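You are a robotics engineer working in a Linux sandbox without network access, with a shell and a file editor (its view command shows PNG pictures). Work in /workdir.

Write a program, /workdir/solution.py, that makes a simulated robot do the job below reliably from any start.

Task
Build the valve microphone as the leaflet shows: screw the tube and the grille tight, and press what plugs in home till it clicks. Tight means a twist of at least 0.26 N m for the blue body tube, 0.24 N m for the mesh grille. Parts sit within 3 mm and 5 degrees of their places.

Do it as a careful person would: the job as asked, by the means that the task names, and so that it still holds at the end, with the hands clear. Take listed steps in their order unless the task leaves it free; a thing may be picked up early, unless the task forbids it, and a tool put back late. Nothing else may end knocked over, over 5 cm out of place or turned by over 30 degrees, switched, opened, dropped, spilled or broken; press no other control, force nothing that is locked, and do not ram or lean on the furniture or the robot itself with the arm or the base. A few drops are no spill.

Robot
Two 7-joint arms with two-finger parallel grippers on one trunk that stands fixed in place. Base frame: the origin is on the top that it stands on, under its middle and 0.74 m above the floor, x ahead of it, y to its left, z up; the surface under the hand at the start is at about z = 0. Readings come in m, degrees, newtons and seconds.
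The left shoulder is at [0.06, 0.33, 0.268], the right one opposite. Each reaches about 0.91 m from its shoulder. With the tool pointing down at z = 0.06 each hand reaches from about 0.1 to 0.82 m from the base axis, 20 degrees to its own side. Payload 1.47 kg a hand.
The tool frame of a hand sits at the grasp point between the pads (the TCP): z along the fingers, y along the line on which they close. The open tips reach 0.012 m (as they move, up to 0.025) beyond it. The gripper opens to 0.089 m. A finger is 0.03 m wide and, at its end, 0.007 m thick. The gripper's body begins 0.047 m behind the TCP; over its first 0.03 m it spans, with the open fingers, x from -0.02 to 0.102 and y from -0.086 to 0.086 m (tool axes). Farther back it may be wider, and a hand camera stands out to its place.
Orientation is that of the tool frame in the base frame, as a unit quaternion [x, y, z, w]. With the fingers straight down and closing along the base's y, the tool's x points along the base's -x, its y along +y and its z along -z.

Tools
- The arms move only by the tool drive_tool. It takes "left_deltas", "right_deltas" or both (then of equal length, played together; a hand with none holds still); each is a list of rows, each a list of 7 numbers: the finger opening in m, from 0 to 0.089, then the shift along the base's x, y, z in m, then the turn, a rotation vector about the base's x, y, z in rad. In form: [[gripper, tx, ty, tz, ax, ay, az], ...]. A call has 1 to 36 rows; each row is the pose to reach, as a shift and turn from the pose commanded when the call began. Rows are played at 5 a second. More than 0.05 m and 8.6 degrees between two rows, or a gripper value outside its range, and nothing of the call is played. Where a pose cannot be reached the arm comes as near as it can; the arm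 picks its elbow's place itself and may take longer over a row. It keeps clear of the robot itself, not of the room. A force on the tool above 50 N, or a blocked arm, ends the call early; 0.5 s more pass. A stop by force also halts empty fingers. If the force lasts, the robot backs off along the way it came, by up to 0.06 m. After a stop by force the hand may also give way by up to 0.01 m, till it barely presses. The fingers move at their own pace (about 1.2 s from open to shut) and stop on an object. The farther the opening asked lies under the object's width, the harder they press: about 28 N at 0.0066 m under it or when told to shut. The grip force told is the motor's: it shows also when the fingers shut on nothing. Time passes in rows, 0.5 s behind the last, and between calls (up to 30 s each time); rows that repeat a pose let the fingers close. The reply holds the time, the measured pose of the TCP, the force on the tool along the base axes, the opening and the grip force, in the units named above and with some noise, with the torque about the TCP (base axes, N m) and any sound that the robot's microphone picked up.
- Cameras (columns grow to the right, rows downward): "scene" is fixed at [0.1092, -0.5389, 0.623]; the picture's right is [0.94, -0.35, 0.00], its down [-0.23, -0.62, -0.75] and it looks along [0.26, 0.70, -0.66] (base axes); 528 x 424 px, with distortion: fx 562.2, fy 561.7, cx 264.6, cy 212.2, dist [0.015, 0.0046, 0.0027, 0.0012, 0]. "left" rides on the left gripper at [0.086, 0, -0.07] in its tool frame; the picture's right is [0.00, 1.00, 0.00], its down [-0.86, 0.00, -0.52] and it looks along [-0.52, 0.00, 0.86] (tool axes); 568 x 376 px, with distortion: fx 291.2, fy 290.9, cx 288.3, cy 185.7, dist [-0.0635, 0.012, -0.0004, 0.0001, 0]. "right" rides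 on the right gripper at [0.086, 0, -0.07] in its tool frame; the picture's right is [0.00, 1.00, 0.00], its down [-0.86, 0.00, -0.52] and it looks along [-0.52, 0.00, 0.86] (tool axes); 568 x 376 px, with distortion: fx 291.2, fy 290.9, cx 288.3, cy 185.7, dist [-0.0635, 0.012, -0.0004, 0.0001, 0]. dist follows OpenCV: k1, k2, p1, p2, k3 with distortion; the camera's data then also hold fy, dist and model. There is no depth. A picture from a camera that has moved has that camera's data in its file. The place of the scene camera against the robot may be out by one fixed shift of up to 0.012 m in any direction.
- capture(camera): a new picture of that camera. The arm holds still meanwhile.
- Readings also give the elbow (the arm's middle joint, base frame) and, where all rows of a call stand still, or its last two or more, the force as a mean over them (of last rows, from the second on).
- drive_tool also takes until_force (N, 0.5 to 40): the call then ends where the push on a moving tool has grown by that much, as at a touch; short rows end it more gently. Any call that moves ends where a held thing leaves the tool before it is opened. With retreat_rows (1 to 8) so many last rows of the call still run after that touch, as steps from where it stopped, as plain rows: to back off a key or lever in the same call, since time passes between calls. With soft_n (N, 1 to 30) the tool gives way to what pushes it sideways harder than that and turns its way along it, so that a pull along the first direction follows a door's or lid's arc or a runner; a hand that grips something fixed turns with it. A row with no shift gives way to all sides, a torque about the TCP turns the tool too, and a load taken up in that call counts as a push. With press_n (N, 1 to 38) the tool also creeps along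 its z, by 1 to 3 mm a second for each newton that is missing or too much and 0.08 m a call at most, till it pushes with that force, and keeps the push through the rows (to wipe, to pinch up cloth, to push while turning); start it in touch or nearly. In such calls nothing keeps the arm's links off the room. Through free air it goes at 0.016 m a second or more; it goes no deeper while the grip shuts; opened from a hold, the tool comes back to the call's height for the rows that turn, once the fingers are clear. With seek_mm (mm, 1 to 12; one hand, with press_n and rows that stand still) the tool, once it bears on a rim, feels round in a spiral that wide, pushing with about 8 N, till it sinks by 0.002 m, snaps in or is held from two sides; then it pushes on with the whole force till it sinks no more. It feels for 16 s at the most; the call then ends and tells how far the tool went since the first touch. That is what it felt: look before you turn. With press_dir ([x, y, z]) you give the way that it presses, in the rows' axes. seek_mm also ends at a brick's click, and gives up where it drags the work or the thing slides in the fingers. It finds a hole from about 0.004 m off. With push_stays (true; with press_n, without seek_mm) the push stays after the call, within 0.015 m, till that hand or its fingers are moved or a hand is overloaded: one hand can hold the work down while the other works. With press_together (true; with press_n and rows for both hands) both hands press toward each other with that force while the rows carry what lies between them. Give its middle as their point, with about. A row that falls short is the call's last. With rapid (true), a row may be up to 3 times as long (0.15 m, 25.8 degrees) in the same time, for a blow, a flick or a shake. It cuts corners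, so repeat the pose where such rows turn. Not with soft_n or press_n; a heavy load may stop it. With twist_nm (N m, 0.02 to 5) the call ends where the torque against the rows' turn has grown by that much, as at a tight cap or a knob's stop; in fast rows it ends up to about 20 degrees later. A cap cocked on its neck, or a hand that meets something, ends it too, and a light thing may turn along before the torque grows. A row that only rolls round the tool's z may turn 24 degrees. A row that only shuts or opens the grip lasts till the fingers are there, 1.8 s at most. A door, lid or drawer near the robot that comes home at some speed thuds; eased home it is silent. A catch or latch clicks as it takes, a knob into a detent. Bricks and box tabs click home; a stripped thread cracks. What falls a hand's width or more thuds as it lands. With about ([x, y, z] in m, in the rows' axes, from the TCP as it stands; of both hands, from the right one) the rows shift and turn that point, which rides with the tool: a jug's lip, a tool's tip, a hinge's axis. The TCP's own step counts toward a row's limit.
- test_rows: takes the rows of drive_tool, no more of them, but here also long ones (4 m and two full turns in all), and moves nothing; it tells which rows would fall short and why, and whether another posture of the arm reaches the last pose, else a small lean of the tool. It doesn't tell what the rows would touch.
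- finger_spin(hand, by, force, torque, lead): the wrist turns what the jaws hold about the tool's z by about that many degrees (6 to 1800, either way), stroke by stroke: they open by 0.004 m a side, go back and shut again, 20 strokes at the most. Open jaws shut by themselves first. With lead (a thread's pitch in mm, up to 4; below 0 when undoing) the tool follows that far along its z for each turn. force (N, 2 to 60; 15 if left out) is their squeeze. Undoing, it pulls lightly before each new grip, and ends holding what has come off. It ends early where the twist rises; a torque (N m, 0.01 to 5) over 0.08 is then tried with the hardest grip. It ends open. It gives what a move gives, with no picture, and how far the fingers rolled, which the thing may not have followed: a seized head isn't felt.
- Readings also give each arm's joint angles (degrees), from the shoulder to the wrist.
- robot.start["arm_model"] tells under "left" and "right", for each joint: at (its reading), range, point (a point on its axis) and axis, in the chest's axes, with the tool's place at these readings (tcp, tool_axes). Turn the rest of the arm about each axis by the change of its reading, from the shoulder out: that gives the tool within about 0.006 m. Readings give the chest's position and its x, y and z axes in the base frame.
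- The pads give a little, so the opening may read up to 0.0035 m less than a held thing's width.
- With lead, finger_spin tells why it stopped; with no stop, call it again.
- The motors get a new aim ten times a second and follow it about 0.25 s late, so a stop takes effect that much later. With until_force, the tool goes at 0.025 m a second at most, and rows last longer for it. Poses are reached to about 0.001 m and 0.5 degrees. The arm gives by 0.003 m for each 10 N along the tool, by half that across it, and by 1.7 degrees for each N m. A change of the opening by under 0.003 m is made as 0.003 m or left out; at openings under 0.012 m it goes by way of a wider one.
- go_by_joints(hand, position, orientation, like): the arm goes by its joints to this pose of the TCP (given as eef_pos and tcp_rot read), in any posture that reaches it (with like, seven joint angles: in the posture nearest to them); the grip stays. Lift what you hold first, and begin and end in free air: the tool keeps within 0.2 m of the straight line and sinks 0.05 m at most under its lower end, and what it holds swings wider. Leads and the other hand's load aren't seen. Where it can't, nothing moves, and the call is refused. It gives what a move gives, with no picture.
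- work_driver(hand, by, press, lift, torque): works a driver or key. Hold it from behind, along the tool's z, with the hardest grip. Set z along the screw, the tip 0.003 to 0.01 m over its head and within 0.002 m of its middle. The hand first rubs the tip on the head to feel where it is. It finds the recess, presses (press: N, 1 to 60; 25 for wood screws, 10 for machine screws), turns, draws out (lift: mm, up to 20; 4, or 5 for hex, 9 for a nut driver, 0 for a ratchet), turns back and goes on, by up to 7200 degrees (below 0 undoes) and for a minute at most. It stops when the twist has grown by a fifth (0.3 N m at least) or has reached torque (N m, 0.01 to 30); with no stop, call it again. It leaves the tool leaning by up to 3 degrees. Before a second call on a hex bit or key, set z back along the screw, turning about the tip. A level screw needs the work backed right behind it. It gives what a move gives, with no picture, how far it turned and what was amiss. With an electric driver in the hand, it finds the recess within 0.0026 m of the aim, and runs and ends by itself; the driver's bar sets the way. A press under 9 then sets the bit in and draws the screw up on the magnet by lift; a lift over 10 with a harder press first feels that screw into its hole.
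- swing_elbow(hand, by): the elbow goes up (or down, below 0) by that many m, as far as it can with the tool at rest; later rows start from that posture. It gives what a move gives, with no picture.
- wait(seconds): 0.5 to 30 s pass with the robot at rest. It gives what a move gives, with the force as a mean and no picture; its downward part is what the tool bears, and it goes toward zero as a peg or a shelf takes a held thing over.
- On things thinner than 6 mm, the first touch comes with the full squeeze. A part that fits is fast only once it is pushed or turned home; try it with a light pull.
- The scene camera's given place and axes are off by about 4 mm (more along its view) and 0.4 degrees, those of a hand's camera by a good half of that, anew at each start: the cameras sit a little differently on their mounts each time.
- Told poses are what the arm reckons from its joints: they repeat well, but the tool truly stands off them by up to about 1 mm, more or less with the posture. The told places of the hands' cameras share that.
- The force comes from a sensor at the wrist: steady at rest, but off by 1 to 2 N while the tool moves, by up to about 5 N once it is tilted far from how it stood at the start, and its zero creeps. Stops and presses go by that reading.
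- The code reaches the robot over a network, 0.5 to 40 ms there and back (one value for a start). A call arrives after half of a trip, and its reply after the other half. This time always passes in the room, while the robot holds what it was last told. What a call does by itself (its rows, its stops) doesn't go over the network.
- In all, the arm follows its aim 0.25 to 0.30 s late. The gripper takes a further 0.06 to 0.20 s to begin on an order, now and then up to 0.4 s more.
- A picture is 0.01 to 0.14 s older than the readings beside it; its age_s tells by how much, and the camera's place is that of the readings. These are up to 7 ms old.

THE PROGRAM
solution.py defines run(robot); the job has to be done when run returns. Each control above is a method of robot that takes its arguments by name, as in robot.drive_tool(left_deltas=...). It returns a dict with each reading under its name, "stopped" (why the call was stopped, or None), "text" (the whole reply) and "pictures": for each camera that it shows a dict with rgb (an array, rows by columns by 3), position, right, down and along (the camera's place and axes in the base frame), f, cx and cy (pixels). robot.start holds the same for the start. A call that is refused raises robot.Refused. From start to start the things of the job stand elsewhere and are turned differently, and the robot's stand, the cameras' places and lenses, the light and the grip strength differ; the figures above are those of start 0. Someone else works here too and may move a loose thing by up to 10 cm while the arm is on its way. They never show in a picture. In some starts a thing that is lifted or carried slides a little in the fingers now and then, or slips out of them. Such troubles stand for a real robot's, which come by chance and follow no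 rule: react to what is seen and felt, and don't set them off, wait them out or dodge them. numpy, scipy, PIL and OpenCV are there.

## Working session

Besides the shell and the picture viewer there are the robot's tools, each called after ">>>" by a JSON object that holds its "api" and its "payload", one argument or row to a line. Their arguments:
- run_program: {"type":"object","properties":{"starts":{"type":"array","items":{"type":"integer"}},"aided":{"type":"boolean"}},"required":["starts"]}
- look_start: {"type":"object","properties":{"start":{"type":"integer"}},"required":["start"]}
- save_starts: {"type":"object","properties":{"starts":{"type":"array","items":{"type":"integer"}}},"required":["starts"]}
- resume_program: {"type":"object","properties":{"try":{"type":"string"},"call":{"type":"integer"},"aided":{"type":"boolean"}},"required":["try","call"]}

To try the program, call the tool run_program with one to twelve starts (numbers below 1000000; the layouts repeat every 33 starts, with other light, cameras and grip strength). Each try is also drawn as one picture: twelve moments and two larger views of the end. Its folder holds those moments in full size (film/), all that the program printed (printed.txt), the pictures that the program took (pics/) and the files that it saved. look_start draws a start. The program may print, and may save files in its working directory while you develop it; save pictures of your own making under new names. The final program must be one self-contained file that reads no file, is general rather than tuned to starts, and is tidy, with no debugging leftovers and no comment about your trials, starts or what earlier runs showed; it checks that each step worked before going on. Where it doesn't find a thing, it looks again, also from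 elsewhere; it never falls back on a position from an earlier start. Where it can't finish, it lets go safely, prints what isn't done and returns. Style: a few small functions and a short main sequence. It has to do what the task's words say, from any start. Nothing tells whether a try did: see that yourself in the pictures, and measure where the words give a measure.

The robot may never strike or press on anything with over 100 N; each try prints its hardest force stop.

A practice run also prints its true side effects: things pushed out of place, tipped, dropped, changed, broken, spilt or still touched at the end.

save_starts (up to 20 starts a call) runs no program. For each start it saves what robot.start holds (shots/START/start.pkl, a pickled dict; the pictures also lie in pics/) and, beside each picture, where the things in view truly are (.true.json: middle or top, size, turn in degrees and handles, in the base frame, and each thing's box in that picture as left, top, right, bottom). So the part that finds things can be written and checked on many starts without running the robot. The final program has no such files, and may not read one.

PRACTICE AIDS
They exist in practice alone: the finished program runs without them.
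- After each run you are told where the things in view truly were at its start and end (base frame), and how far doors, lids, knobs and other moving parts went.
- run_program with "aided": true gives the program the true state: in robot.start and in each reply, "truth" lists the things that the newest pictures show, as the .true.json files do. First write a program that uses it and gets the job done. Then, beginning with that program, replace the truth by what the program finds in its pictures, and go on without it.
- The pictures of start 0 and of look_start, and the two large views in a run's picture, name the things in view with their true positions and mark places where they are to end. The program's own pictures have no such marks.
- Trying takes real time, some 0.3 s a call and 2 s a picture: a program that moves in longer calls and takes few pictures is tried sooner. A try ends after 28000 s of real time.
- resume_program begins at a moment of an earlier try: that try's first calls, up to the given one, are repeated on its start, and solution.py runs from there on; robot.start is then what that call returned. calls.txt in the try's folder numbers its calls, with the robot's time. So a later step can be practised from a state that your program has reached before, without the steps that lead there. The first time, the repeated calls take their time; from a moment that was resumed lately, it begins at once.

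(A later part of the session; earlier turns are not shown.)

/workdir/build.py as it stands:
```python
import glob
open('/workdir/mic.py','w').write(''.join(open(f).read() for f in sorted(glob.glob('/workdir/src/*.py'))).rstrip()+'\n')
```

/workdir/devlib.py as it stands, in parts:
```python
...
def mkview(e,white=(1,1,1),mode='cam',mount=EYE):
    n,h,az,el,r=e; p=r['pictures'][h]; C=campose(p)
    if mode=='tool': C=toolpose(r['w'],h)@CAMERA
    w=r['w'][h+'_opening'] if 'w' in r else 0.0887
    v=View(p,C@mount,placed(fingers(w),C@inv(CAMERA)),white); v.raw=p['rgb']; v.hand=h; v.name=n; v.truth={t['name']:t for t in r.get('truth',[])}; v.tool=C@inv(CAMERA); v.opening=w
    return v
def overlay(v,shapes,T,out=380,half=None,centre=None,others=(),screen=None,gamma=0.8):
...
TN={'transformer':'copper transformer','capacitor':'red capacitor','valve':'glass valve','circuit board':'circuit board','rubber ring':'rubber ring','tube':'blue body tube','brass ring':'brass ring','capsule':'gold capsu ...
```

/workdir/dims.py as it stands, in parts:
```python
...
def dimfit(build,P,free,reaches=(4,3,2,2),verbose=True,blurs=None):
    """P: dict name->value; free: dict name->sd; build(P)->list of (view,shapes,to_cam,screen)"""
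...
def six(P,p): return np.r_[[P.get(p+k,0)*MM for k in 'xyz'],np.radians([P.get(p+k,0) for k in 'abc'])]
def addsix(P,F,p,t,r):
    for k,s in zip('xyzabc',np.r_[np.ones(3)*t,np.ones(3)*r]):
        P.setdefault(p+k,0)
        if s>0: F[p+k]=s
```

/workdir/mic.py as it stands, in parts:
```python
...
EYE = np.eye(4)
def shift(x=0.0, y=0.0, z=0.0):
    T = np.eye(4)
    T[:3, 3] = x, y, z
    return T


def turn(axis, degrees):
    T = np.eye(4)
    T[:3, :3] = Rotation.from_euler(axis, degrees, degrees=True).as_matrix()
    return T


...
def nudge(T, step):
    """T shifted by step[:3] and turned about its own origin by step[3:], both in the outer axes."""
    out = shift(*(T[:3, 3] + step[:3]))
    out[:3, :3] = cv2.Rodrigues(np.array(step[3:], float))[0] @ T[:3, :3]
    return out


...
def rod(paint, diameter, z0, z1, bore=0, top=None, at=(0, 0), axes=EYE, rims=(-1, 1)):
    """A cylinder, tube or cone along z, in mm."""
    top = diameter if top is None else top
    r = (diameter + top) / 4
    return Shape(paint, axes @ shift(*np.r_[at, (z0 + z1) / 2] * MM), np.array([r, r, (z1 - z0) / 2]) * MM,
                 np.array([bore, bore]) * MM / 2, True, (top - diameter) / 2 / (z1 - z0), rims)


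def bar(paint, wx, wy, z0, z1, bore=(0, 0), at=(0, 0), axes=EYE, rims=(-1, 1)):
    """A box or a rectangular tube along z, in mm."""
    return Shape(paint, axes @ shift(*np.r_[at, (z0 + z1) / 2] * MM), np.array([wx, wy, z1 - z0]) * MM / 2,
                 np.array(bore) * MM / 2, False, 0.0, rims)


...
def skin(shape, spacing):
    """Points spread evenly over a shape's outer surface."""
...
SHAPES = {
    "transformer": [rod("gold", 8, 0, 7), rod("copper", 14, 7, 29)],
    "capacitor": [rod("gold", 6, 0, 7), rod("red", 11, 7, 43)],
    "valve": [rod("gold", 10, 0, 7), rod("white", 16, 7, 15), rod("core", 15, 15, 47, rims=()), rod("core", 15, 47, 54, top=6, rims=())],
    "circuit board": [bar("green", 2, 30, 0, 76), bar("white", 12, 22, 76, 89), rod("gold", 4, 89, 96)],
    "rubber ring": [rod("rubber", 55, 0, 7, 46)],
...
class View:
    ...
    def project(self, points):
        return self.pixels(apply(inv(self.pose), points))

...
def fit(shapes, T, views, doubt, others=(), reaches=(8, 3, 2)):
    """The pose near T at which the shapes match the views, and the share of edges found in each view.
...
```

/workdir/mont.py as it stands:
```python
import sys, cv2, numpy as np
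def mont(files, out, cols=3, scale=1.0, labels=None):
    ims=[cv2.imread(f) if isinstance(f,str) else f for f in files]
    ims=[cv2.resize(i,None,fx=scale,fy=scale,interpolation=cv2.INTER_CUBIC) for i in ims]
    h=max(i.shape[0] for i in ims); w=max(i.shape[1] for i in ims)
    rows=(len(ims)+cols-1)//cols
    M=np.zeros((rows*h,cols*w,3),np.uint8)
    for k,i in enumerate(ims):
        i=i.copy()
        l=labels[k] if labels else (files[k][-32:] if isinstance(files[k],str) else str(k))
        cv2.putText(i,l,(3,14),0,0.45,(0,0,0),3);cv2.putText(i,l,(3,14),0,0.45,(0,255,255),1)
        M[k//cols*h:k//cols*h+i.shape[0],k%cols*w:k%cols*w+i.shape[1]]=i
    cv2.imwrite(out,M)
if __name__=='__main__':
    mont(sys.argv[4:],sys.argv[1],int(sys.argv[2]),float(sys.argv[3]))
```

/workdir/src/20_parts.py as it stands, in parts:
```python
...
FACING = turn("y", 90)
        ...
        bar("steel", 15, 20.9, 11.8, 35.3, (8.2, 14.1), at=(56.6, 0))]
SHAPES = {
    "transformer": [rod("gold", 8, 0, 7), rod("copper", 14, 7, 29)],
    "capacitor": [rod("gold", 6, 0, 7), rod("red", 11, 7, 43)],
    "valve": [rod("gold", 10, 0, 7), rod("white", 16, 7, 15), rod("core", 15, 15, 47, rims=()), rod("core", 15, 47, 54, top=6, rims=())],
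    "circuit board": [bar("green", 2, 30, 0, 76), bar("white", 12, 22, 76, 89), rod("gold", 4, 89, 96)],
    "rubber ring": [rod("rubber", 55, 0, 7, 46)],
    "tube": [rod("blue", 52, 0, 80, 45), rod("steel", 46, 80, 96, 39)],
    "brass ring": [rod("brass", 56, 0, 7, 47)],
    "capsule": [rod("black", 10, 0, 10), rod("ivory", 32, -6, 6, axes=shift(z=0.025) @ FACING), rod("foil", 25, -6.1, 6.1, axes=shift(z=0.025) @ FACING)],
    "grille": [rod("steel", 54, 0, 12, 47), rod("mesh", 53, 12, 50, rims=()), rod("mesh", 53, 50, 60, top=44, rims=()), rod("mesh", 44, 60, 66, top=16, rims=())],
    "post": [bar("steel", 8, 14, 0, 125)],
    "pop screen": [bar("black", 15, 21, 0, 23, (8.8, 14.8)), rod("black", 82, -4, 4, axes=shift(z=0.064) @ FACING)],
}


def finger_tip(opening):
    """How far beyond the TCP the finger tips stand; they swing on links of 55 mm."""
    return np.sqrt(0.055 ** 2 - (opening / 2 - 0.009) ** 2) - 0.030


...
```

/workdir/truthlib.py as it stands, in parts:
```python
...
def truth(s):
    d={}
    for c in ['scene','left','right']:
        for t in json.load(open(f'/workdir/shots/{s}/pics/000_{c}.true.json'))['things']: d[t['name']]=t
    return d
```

```bash
cd /workdir && cat > t4.py <<'E'
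from devlib import *
import sys
ims=[];lab=[]
for run,idx in (('005_start0',range(23)),('004_start0',range(9,17))):
    L=pickle.load(open(f'runs/{run}/log.pkl','rb'))
    for i in idx:
        v=mkview(L[i]); t=v.truth.get(v.name)
        print(run,i,L[i][:4],t and (t['centre'],t['yaw'],t['tilt']))
        if not t: continue
        u=v.project(np.array([t['centre']]))[0]; half=max(t['size'])*0.62*v.focal[0]/norm(v.pose[:3,3]-t['centre'])+4; out=260;k=out/2/half
        M=np.array([[-k,0,out/2+k*u[0]],[0,-k,out/2+k*u[1]]])
        ims.append(cv2.warpAffine(v.raw[...,::-1].copy(),M,(out,out),flags=cv2.INTER_CUBIC)); lab.append(f'{run[:3]}:{i}')
mont(ims,'v/a.png',7,1,lab)
E
python3 t4.py
```

```text
005_start0 0 ('copper transformer', 'left', 0, 89) ([0.288, 0.342, 0.016], 74.0, 90)
005_start0 1 ('copper transformer', 'left', -50, 45) ([0.288, 0.342, 0.016], 74.0, 90)
005_start0 2 ('red capacitor', 'left', 0, 89) ([0.413, 0.397, 0.014], 138.0, 90)
005_start0 3 ('red capacitor', 'left', -50, 45) ([0.413, 0.397, 0.014], 138.0, 90)
005_start0 4 ('glass valve', 'left', 0, 89) ([0.265, 0.497, 0.037], -94.0, 0)
005_start0 5 ('glass valve', 'left', -50, 45) ([0.265, 0.497, 0.037], -94.0, 0)
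005_start0 6 ('circuit board', 'left', 0, 89) ([0.344, 0.532, 0.011], -149.0, 96)
005_start0 7 ('circuit board', 'left', -50, 45) ([0.344, 0.532, 0.011], -149.0, 96)
005_start0 8 ('circuit board', 'left', -100, 35) ([0.317, 0.621, 0.004], -150.0, 86)
005_start0 9 ('circuit board', 'left', 30, 35) ([0.317, 0.621, 0.004], -150.0, 86)
005_start0 10 ('circuit board', 'left', -150, 35) ([0.317, 0.621, 0.004], -150.0, 86)
005_start0 11 ('rubber ring', 'left', 0, 89) ([0.344, 0.457, 0.013], 27.0, 0)
005_start0 12 ('rubber ring', 'left', -50, 45) ([0.344, 0.457, 0.013], 27.0, 0)
005_start0 13 ('metal post', 'right', 0, 89) ([0.37, -0.047, 0.072], -90.0, 0)
005_start0 14 ('metal post', 'right', 0, 25) ([0.37, -0.047, 0.072], -90.0, 0)
005_start0 15 ('metal post', 'right', 80, 30) ([0.37, -0.047, 0.072], -90.0, 0)
005_start0 16 ('pop screen', 'right', 0, 89) ([0.37, -0.13, 0.062], -90.0, 0)
005_start0 17 ('pop screen', 'right', 0, 25) ([0.37, -0.13, 0.062], -90.0, 0)
005_start0 18 ('pop screen', 'right', 80, 30) ([0.37, -0.13, 0.062], -90.0, 0)
005_start0 19 ('gold capsule', 'right', 0, 89) ([0.25, -0.06, 0.03], -90.0, 0)
005_start0 20 ('gold capsule', 'right', 70, 45) ([0.25, -0.06, 0.03], -90.0, 0)
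005_start0 21 ('mesh grille', 'right', 0, 89) ([0.297, -0.133, 0.036], 119.0, 90)
005_start0 22 ('mesh grille', 'right', 70, 45) ([0.297, -0.133, 0.036], 119.0, 90)
004_start0 9 ('tube', 'right', 0, 89) None
004_start0 10 ('tube', 'right', -21, 35) None
004_start0 11 ('tube', 'right', -21, 50) None
004_start0 12 ('ring', 'right', 0, 60) None
004_start0 13 ('caps', 'right', 0, 35) None
004_start0 14 ('caps', 'right', 0, 70) None
004_start0 15 ('caps', 'right', -90, 55) None
004_start0 16 ('grille', 'right', 30, 89) None
```

View /workdir/v/a.png

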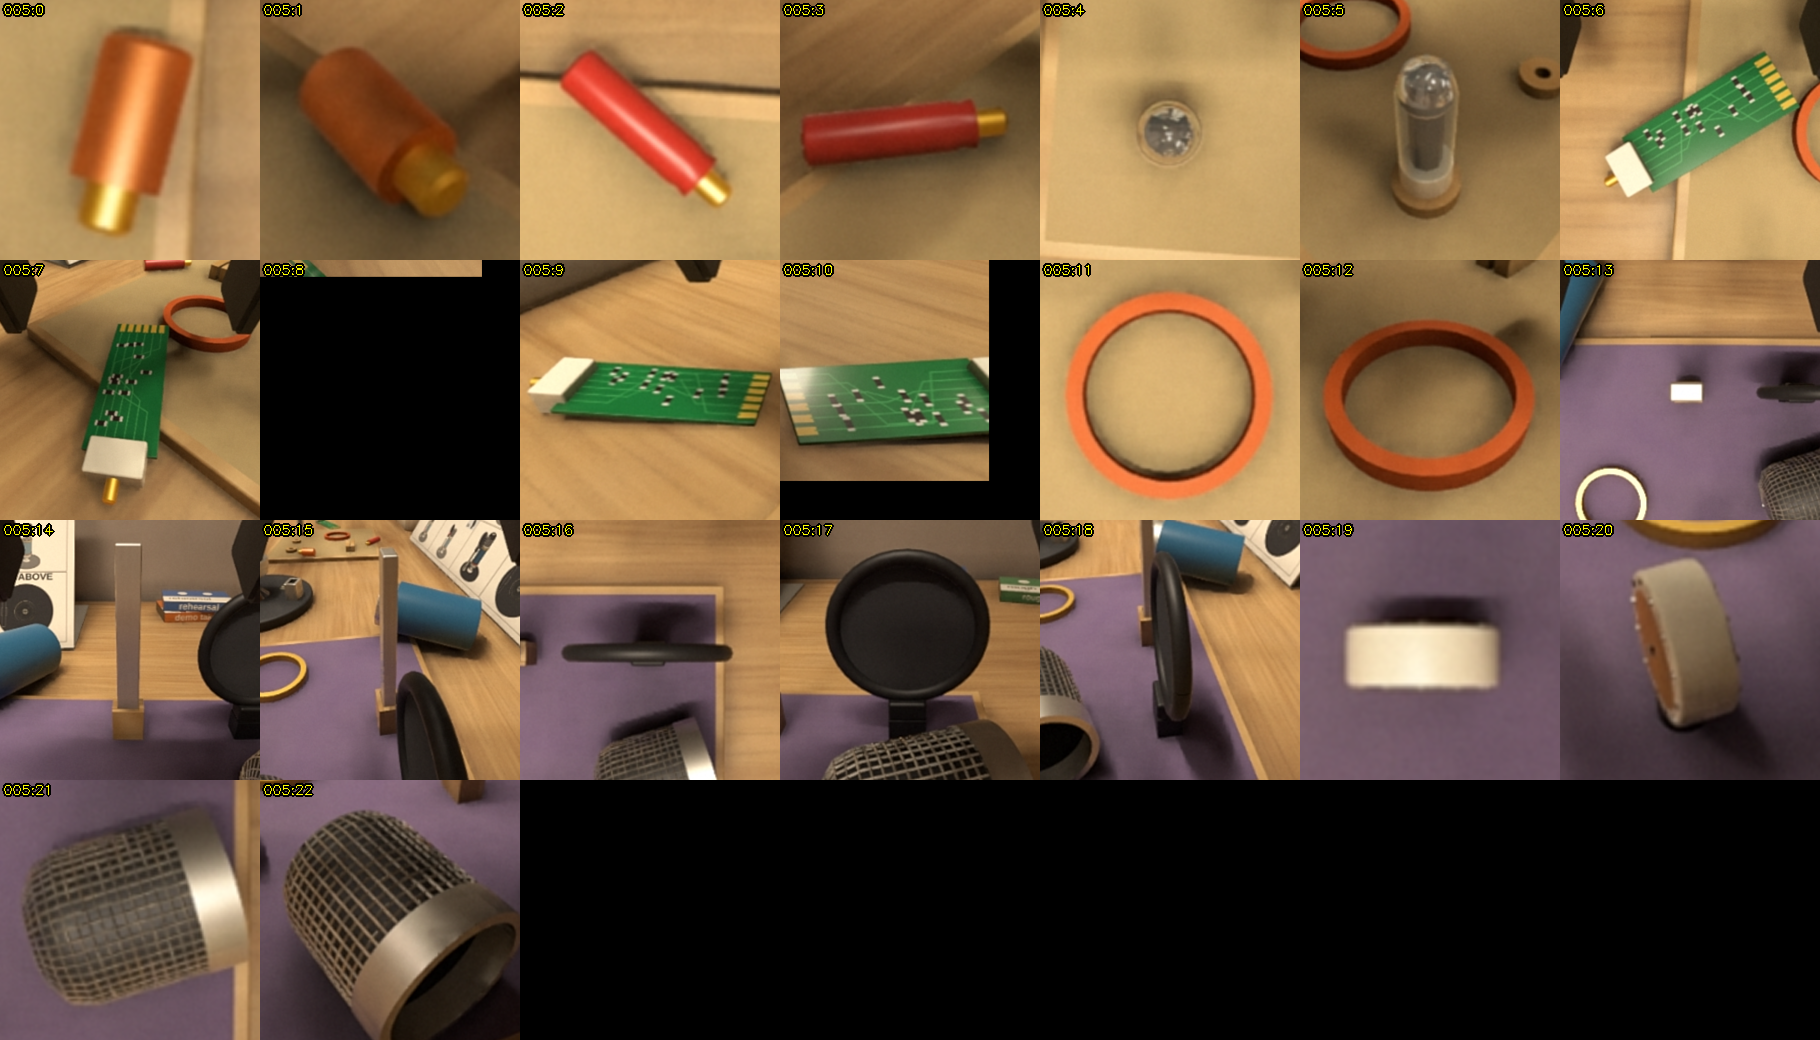

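```bash
cd /workdir && cat >> devlib.py <<'E'
MOUNTS=pickle.load(open('/workdir/mounts.pkl','rb'))
def views(run,idx=None):
    s=int(run.split('start')[1]); L=pickle.load(open(f'/workdir/runs/{run}/log.pkl','rb'))
    return [mkview(L[i],mount=nudge(EYE,MOUNTS[s,L[i][1]])) for i in (range(len(L)) if idx is None else idx)]
def extent(shapes):
    pts=np.concatenate([skin(s,0.001) for s in shapes]); return (pts.min(0)+pts.max(0))/2
def from_truth(name,t,shapes=None):
    shapes=shapes or SHAPES[name]; c=inv(shift(*extent(shapes))); out=[]
    for k in range(4):
        if t['tilt']<30 or t['tilt']>150: out.append(shift(*t['centre'])@turn('z',t['yaw']+90*k)@turn('y',t['tilt'])@c)
        else: out.append(shift(*t['centre'])@turn('z',t['yaw']+90*k)@turn('y',t['tilt'])@c)
    return out
def best_from_truth(name,V,shapes=None,doubt=(1,1,1,2,2,3)):
    t=[v.truth[TN[name]] for v in V if TN[name] in v.truth][0]; shapes=shapes or SHAPES[name]
    res=[fit(shapes,T,V,doubt,reaches=(6,3,2)) for T in from_truth(name,t,shapes)]
    return max(res,key=lambda r:r[1].mean())
E
cat > t5.py <<'E'
from dims import *
import sys
def go(name,sets,model,P,F,doubt=(1,1,1,2,2,3),rot=(2,2,3),show=8,tr=0.7):
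    sets=[[v for r,i in s for v in views(r,i)] for s in sets]
    Ts=[best_from_truth(name,V,model(P),doubt)[0] for V in sets]
    def build(P):
        sh=model(P)
        return [(v,sh,inv(v.pose)@T@nudge(EYE,six(P,f'_{i}')),v.fingers) for i,(T,V) in enumerate(zip(Ts,sets)) for v in V]
    for i in range(len(sets)): addsix(P,F,f'_{i}',tr,rot)
    P=dimfit(build,P,F,(4,3,2,2))
    return [overlay(v,sh,v.pose@tc,out=300) for v,sh,tc,_ in build(P)][:show]
ims=[]
A,B,C='005_start0','005_start1','004_start0'
if __name__=='__main__':
  ims+=go('transformer',[[(A,[0,1])],[(B,[0,1])]],lambda P:[rod("gold",P['p'],0,P['a']),rod("copper",P['d'],P['a'],P['L'])],dict(p=8,a=7,d=14,L=29),dict(p=1,a=1,d=.5,L=.5))
  ims+=go('capacitor',[[(A,[2,3])],[(B,[2,3])]],lambda P:[rod("gold",P['p'],0,P['a']),rod("red",P['c'],P['a'],P['b'],rims=(-1,)),rod("red",P['d'],P['b'],P['L'],rims=(1,))],dict(p=6,a=7,b=9,c=11,d=10,L=43),dict(p=1,a=1,c=.5,d=.5,L=.5))
  ims+=go('valve',[[(A,[4,5])],[(B,[4,5])]],lambda P:[rod("gold",P['p'],0,P['a']),rod("white",P['c'],P['a'],P['b']),rod("core",P['d'],P['b'],P['e'],rims=()),rod("core",P['d'],P['e'],P['L'],top=P['t'],rims=())],dict(p=10,a=7,b=13,c=16,d=15,e=47,L=53,t=7),dict(p=1,a=1,b=2,c=.5,d=.5))
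  ims+=go('circuit board',[[(A,[6,7])],[(B,[6,7])],[(A,[9,10])]],lambda P:[bar("green",P['t'],P['w'],0,P['a']),bar("white",P['bx'],P['by'],P['b0'],P['b']),rod("gold",P['p'],P['b'],P['L'])],dict(t=2,w=30,a=76,b0=76,bx=12,by=22,b=89,p=4,L=96),dict(t=.3,w=.5,a=2,b0=2,bx=.5,by=1,b=1,p=1,L=.5),doubt=(1,1,1,3,3,4),show=6)
  mont(ims,'v/a.png',6,1)
E
python3 t5.py
```

```text
rms 0.295 found 0.546 p=8.29(0.16) a=6.50(0.14) d=13.75(0.09) L=28.39(0.15)
rms 0.259 found 0.659 p=5.95(0.19) a=6.88(0.17) c=10.47(0.28) d=10.36(0.07) L=42.65(0.17)
rms 0.285 found 0.484 p=10.25(0.41) a=6.51(0.26) b=15.57(0.28) c=16.19(0.18) d=16.05(0.14)
rms 0.31 found 0.534 t=0.53(0.11) w=29.93(0.07) a=75.96(0.29) b0=74.43(0.12) bx=10.94(0.25) by=22.12(0.12) b=88.64(0.12) p=4.86(0.17) L=96.00(0.16)
```

View /workdir/v/a.png

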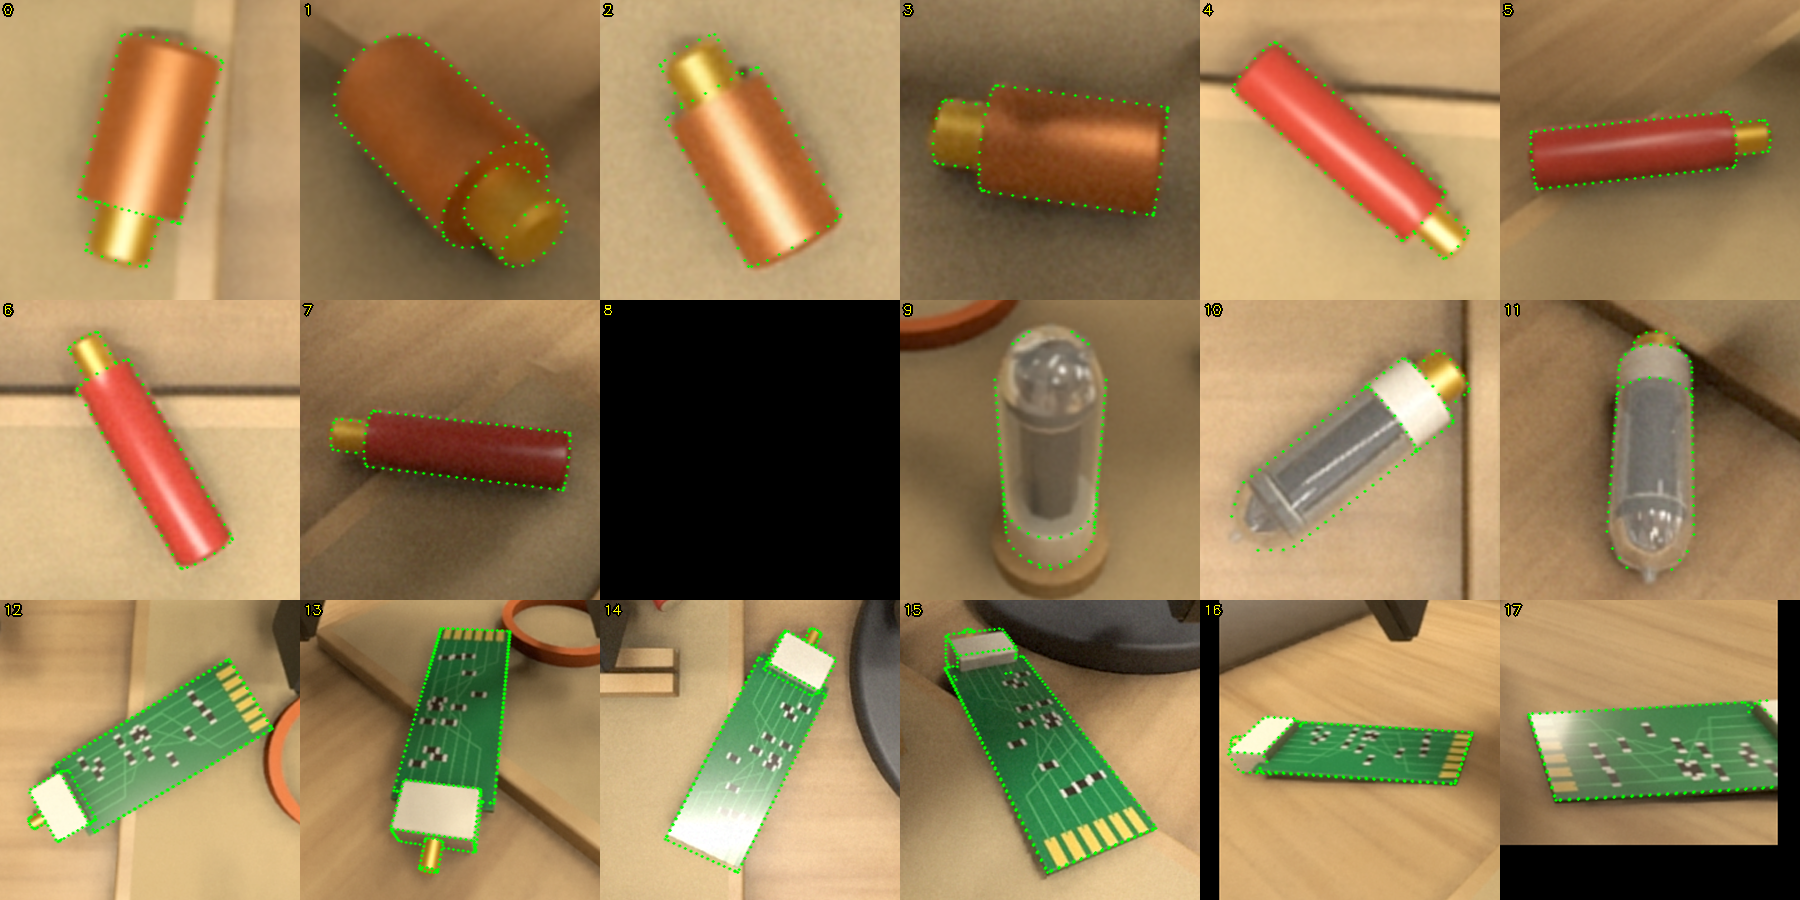

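```bash
cd /workdir && cat > t6.py <<'E'
from t5 import *
ims=[]
ims+=go('rubber ring',[[(A,[11,12])],[(B,[11,12])]],lambda P:[rod("rubber",P['d'],0,P['h'],P['b'])],dict(d=55,h=7,b=46),dict(d=1,h=1,b=1),show=2)
ims+=go('brass ring',[[(C,[12,13,14,15])]],lambda P:[rod("brass",P['d'],0,P['h'],P['b'])],dict(d=56,h=7,b=47),dict(d=1,h=1,b=1),show=2)
ims+=go('tube',[[(C,[9,10,11])]],lambda P:[rod("blue",P['d'],0,P['a'],P['b']),rod("steel",P['e'],P['a'],P['L'],P['c'])],dict(d=52,a=80,b=45,e=46,c=39,L=96),dict(d=1,a=2,b=2,e=2,c=2,L=.5),show=3)
ims+=go('capsule',[[(A,[19,20]),(C,[13,14,15])],[(B,[19,20])]],lambda P:[rod("black",P['s'],0,P['a']),rod("ivory",P['d'],-P['t']/2,P['t']/2,axes=shift(z=P['c']*MM)@FACING),rod("foil",P['f'],-P['t']/2-.1,P['t']/2+.1,axes=shift(z=P['c']*MM)@FACING)],dict(s=10,a=10,d=32,t=12,c=25,f=25),dict(s=2,d=1,t=1,c=1,f=2),show=7)
ims+=go('grille',[[(A,[21,22]),(C,[16])],[(B,[21,22])]],lambda P:[rod("steel",P['d'],0,P['a'],P['b']),rod("mesh",P['m'],P['a'],46,rims=()),rod("mesh",P['m'],46,56,top=P['t1'],rims=()),rod("mesh",P['t1'],56,63,top=P['t2'],rims=()),rod("mesh",P['t2'],63,66,top=10,rims=())],dict(d=54,a=12,b=47,m=53,t1=48,t2=34),dict(d=1,a=2,b=2,m=1,t1=3,t2=5),show=4)
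ims+=go('post',[[(A,[13,14,15])],[(B,[13,14,15])]],lambda P:[bar("steel",P['x'],P['y'],0,P['L'])],dict(x=8,y=14,L=125),dict(x=1,y=1,L=.5),show=3,rot=(.3,.3,2))
ims+=go('pop screen',[[(A,[16,17,18])],[(B,[16,17,18])]],lambda P:[bar("black",P['x'],P['y'],0,P['a']),rod("black",P['d'],-P['t']/2,P['t']/2,axes=shift(z=P['c']*MM)@FACING)],dict(x=15,y=21,a=23,d=82,t=6,c=64),dict(x=1,y=1,a=3,d=1,t=2,c=1),show=6,rot=(.3,.3,2))
mont(ims,'v/a.png',7,0.9)
E
python3 t6.py
```

```text
rms 0.292 found 0.587 d=55.15(0.07) h=6.53(0.09) b=45.97(0.06)
rms 0.301 found 0.605 d=56.54(0.12) h=6.18(0.14) b=47.26(0.12)
rms 0.246 found 0.665 d=51.66(0.10) a=80.31(0.16) b=45.00(2.00) e=46.47(0.11) c=38.70(0.11) L=96.44(0.16)
rms 0.322 found 0.53 s=11.81(0.32) d=31.94(0.12) t=12.05(0.09) c=24.98(0.29) f=24.72(0.15)
rms 0.439 found 0.223 d=53.54(0.34) a=13.33(0.12) b=49.50(0.41) m=53.45(0.27) t1=50.59(0.52) t2=35.00(1.10)
rms 0.308 found 0.44 x=7.64(0.14) y=13.86(0.14) L=124.93(0.36)
rms 0.339 found 0.317 x=14.34(0.30) y=20.39(0.29) a=24.24(0.39) d=79.95(0.15) t=7.08(0.11) c=64.53(0.31)
```

View /workdir/v/a.png

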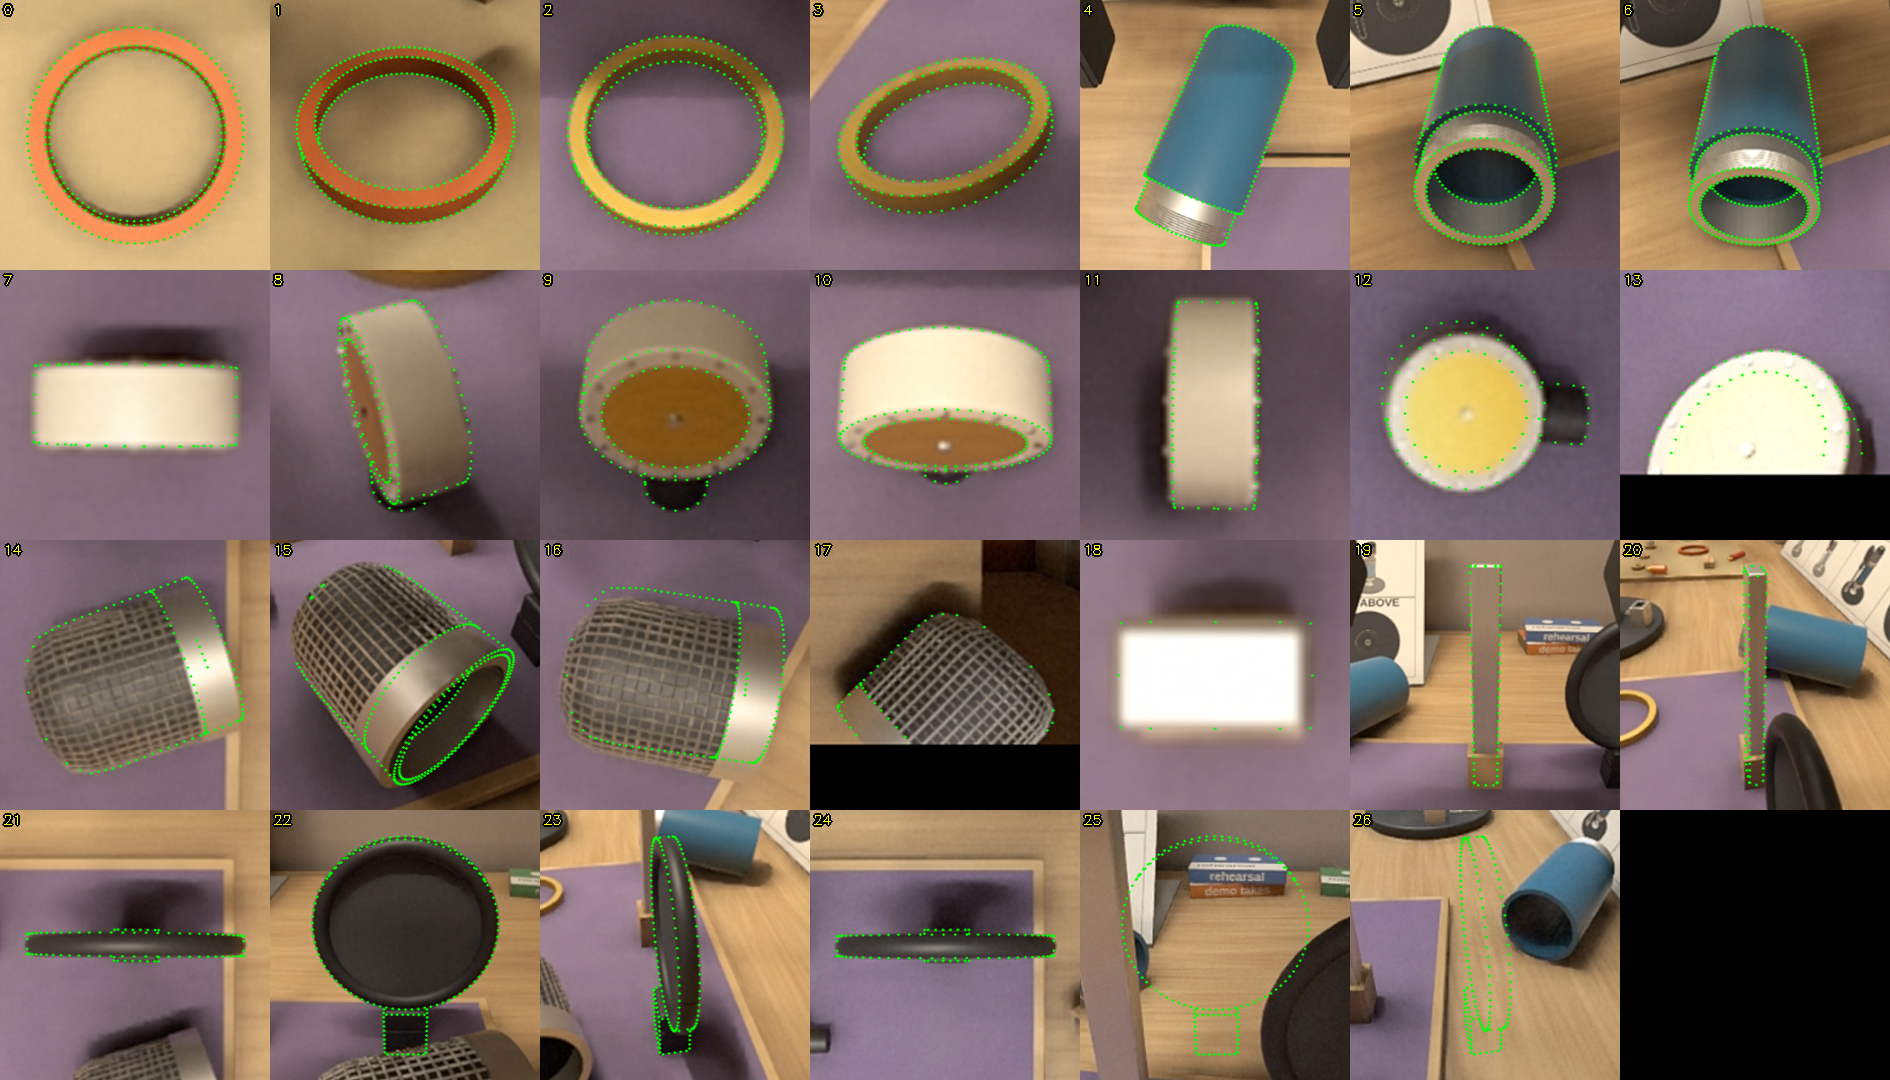

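```bash
cd /workdir && python3 - <<'E'
import re
s=open('src/20_parts.py').read()
a=s.index('SHAPES = {'); b=s.index('def finger_tip')
s=s[:a]+'''SHAPES = {
    "transformer": [rod("gold", 8, 0, 6.5), rod("copper", 13.9, 6.5, 28.5)],
    "capacitor": [rod("gold", 6, 0, 6.6), rod("red", 10.5, 6.6, 42.6)],
    "valve": [rod("gold", 10, 0, 6.5), rod("white", 16, 6.5, 15.5), rod("glass", 16, 15.5, 47, rims=()),
              rod("glass", 16, 47, 53, top=8, rims=())],
    "circuit board": [bar("green", 1.6, 30, 0, 76), bar("white", 11.6, 22, 74.6, 88.6), rod("gold", 4.8, 88.6, 96)],
    "rubber ring": [rod("rubber", 55, 0, 6.5, 46)],
    "tube": [rod("blue", 51.8, 0, 80, 45.4), rod("steel", 46.4, 80, 96, 38.8)],
    "brass ring": [rod("brass", 56.4, 0, 6.4, 47.2)],
    "capsule": [rod("black", 11.8, 0, 10), rod("ivory", 32, -6, 6, axes=shift(z=0.025) @ FACING),
                rod("foil", 24.7, -6.1, 6.1, axes=shift(z=0.025) @ FACING)],
    "grille": [rod("steel", 54, 0, 13, 47), rod("mesh", 53, 13, 46, rims=()), rod("mesh", 53, 46, 56, top=48, rims=()),
               rod("mesh", 48, 56, 63, top=34, rims=()), rod("mesh", 34, 63, 66, top=10, rims=())],
    "post": [bar("steel", 7.8, 13.9, 0, 125)],
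    "pop screen": [bar("black", 14.6, 20.6, 0, 24, (8.4, 14.4)), rod("black", 81, -3.5, 3.5, axes=shift(z=0.0645) @ FACING)],
}


'''+s[b:]
open('src/20_parts.py','w').write(s)
E
python3 build.py
cat > t7.py <<'E'
from devlib import *
import matplotlib
E
python3 t7.py 2>&1 | tail -1
cat > t7.py <<'E'
from devlib import *
ims=[];lab=[]
for s in range(11):
    V=views(f'007_start{s}')
    for h in ('left','right'):
        C=np.concatenate([v.colour[::2,::2].reshape(-1,3) for v in V if v.hand==h and v.name=='survey'])
        H=np.histogram2d(C[:,0],C[:,1],bins=200,range=[[-1,1.2],[-1,1.2]])[0]
        G=cv2.GaussianBlur(H,(0,0),1.5); i,j=np.unravel_index(G.argmax(),G.shape)
        print(s,h,round(i*.011-1,3),round(j*.011-1,3),np.percentile(np.concatenate([v.raw.mean(2).ravel() for v in V if v.hand==h and v.name=='survey']),60).round(),end=' | ')
        ims.append(cv2.applyColorMap((np.log1p(H)*28).clip(0,255).astype(np.uint8),cv2.COLORMAP_INFERNO)); lab.append(f'{s}{h[0]}')
    print()
mont(ims,'v/a.png',8,1,lab)
V=views('007_start3'); mont([v.raw[::-1,::-1,::-1].copy() for v in V],'v/b.png',5,0.65)
r=pickle.load(open('shots/0/start.pkl','rb'))
print(r['arm_model'])
E
python3 t7.py
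```

```text
ModuleNotFoundError: No module named 'matplotlib'
0 left 0.265 0.452 127.0 | 0 right 0.265 0.408 110.0 | 
1 left 0.254 0.397 145.0 | 1 right 0.221 0.331 116.0 | 
2 left 0.265 0.43 133.0 | 2 right 0.232 0.375 105.0 | 
3 left 0.298 0.408 125.0 | 3 right 0.265 0.386 102.0 | 
4 left 0.243 0.375 132.0 | 4 right 0.254 0.375 95.0 | 
5 left 0.199 0.331 134.0 | 5 right 0.21 0.32 114.0 | 
6 left 0.276 0.386 137.0 | 6 right 0.265 0.375 116.0 | 
7 left 0.298 0.408 138.0 | 7 right 0.254 0.419 138.0 | 
8 left 0.243 0.375 107.0 | 8 right 0.276 0.397 104.0 | 
9 left 0.243 0.353 106.0 | 9 right 0.287 0.386 99.0 | 
10 left 0.276 0.419 98.0 | 10 right 0.287 0.397 93.0 | 
{'left': {'at': [-54.48, -22.49, 15.31, 116.42, 5.79, 85.38, 139.22], 'range': [[-175.0, 175.0], [-116.0, 118.0], [-175.0, 175.0], [-3.0, 181.0], [-175.0, 175.0], [-95.0, 178.0], [-175.0, 175.0]], 'point': [[0.06, 0.33, 0.0], [0.06, 0.33, 0.0], [-0.0051, 0.2388, 0.2707], [0.0333, 0.2688, 0.2901], [0.3018, 0.4898, 0.3393], [0.3018, 0.4898, 0.3393], [0.3593, 0.5395, 0.2423]], 'axis': [[0.0, 0.0, -1.0], [-0.814, 0.5809, 0.0], [0.2222, 0.3114, -0.9239], [-0.6434, 0.7589, 0.101], [-0.7549, -0.6508, 0.0807], [-0.6529, 0.7574, 0.0005], [0.0004, -0.0002, 1.0]], 'slides': [False, False, False, False, False, False, False], 'tcp': [0.3592, 0.5395, 0.0925], 'tool_axes': [[-1.0, 0.0004, 0.0004], [0.0004, 1.0, 0.0002], [-0.0004, 0.0002, -1.0]]}, 'right': {'at': [46.64, 7.25, 4.57, 91.91, -0.57, 80.83, -128.69], 'range': [[-175.0, 175.0], [-116.0, 118.0], [-175.0, 175.0], [-3.0, 181.0], [-175.0, 175.0], [-95.0, 178.0], [-175.0, 175.0]], 'point': [[0.06, -0.33, 0.0], [0.06, -0.33, 0.0], [0.0854, -0.3031, 0.2907], [0.118, -0.2625, 0.2841], [0.3379, 0.0104, 0.3062], [0.3379, 0.0104, 0.3062], [0.3854, 0.0697, 0.2093]], 'axis': [[0.0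, 0.0, 1.0], [-0.7271, 0.6866, 0.0], [0.0866, 0.0917, 0.992], [-0.7791, 0.6269, 0.0101], [0.6177, 0.7702, -0.1588], [-0.7801, 0.6257, 0.0002], [0.0002, 0.0007, -1.0]], 'slides': [False, False, False, False, False, False, False], 'tcp': [0.3855, 0.0698, 0.0595], 'tool_axes': [[-1.0, 0.0007, -0.0002], [0.0007, 1.0, 0.0007], [0.0002, 0.0007, -1.0]]}}
```

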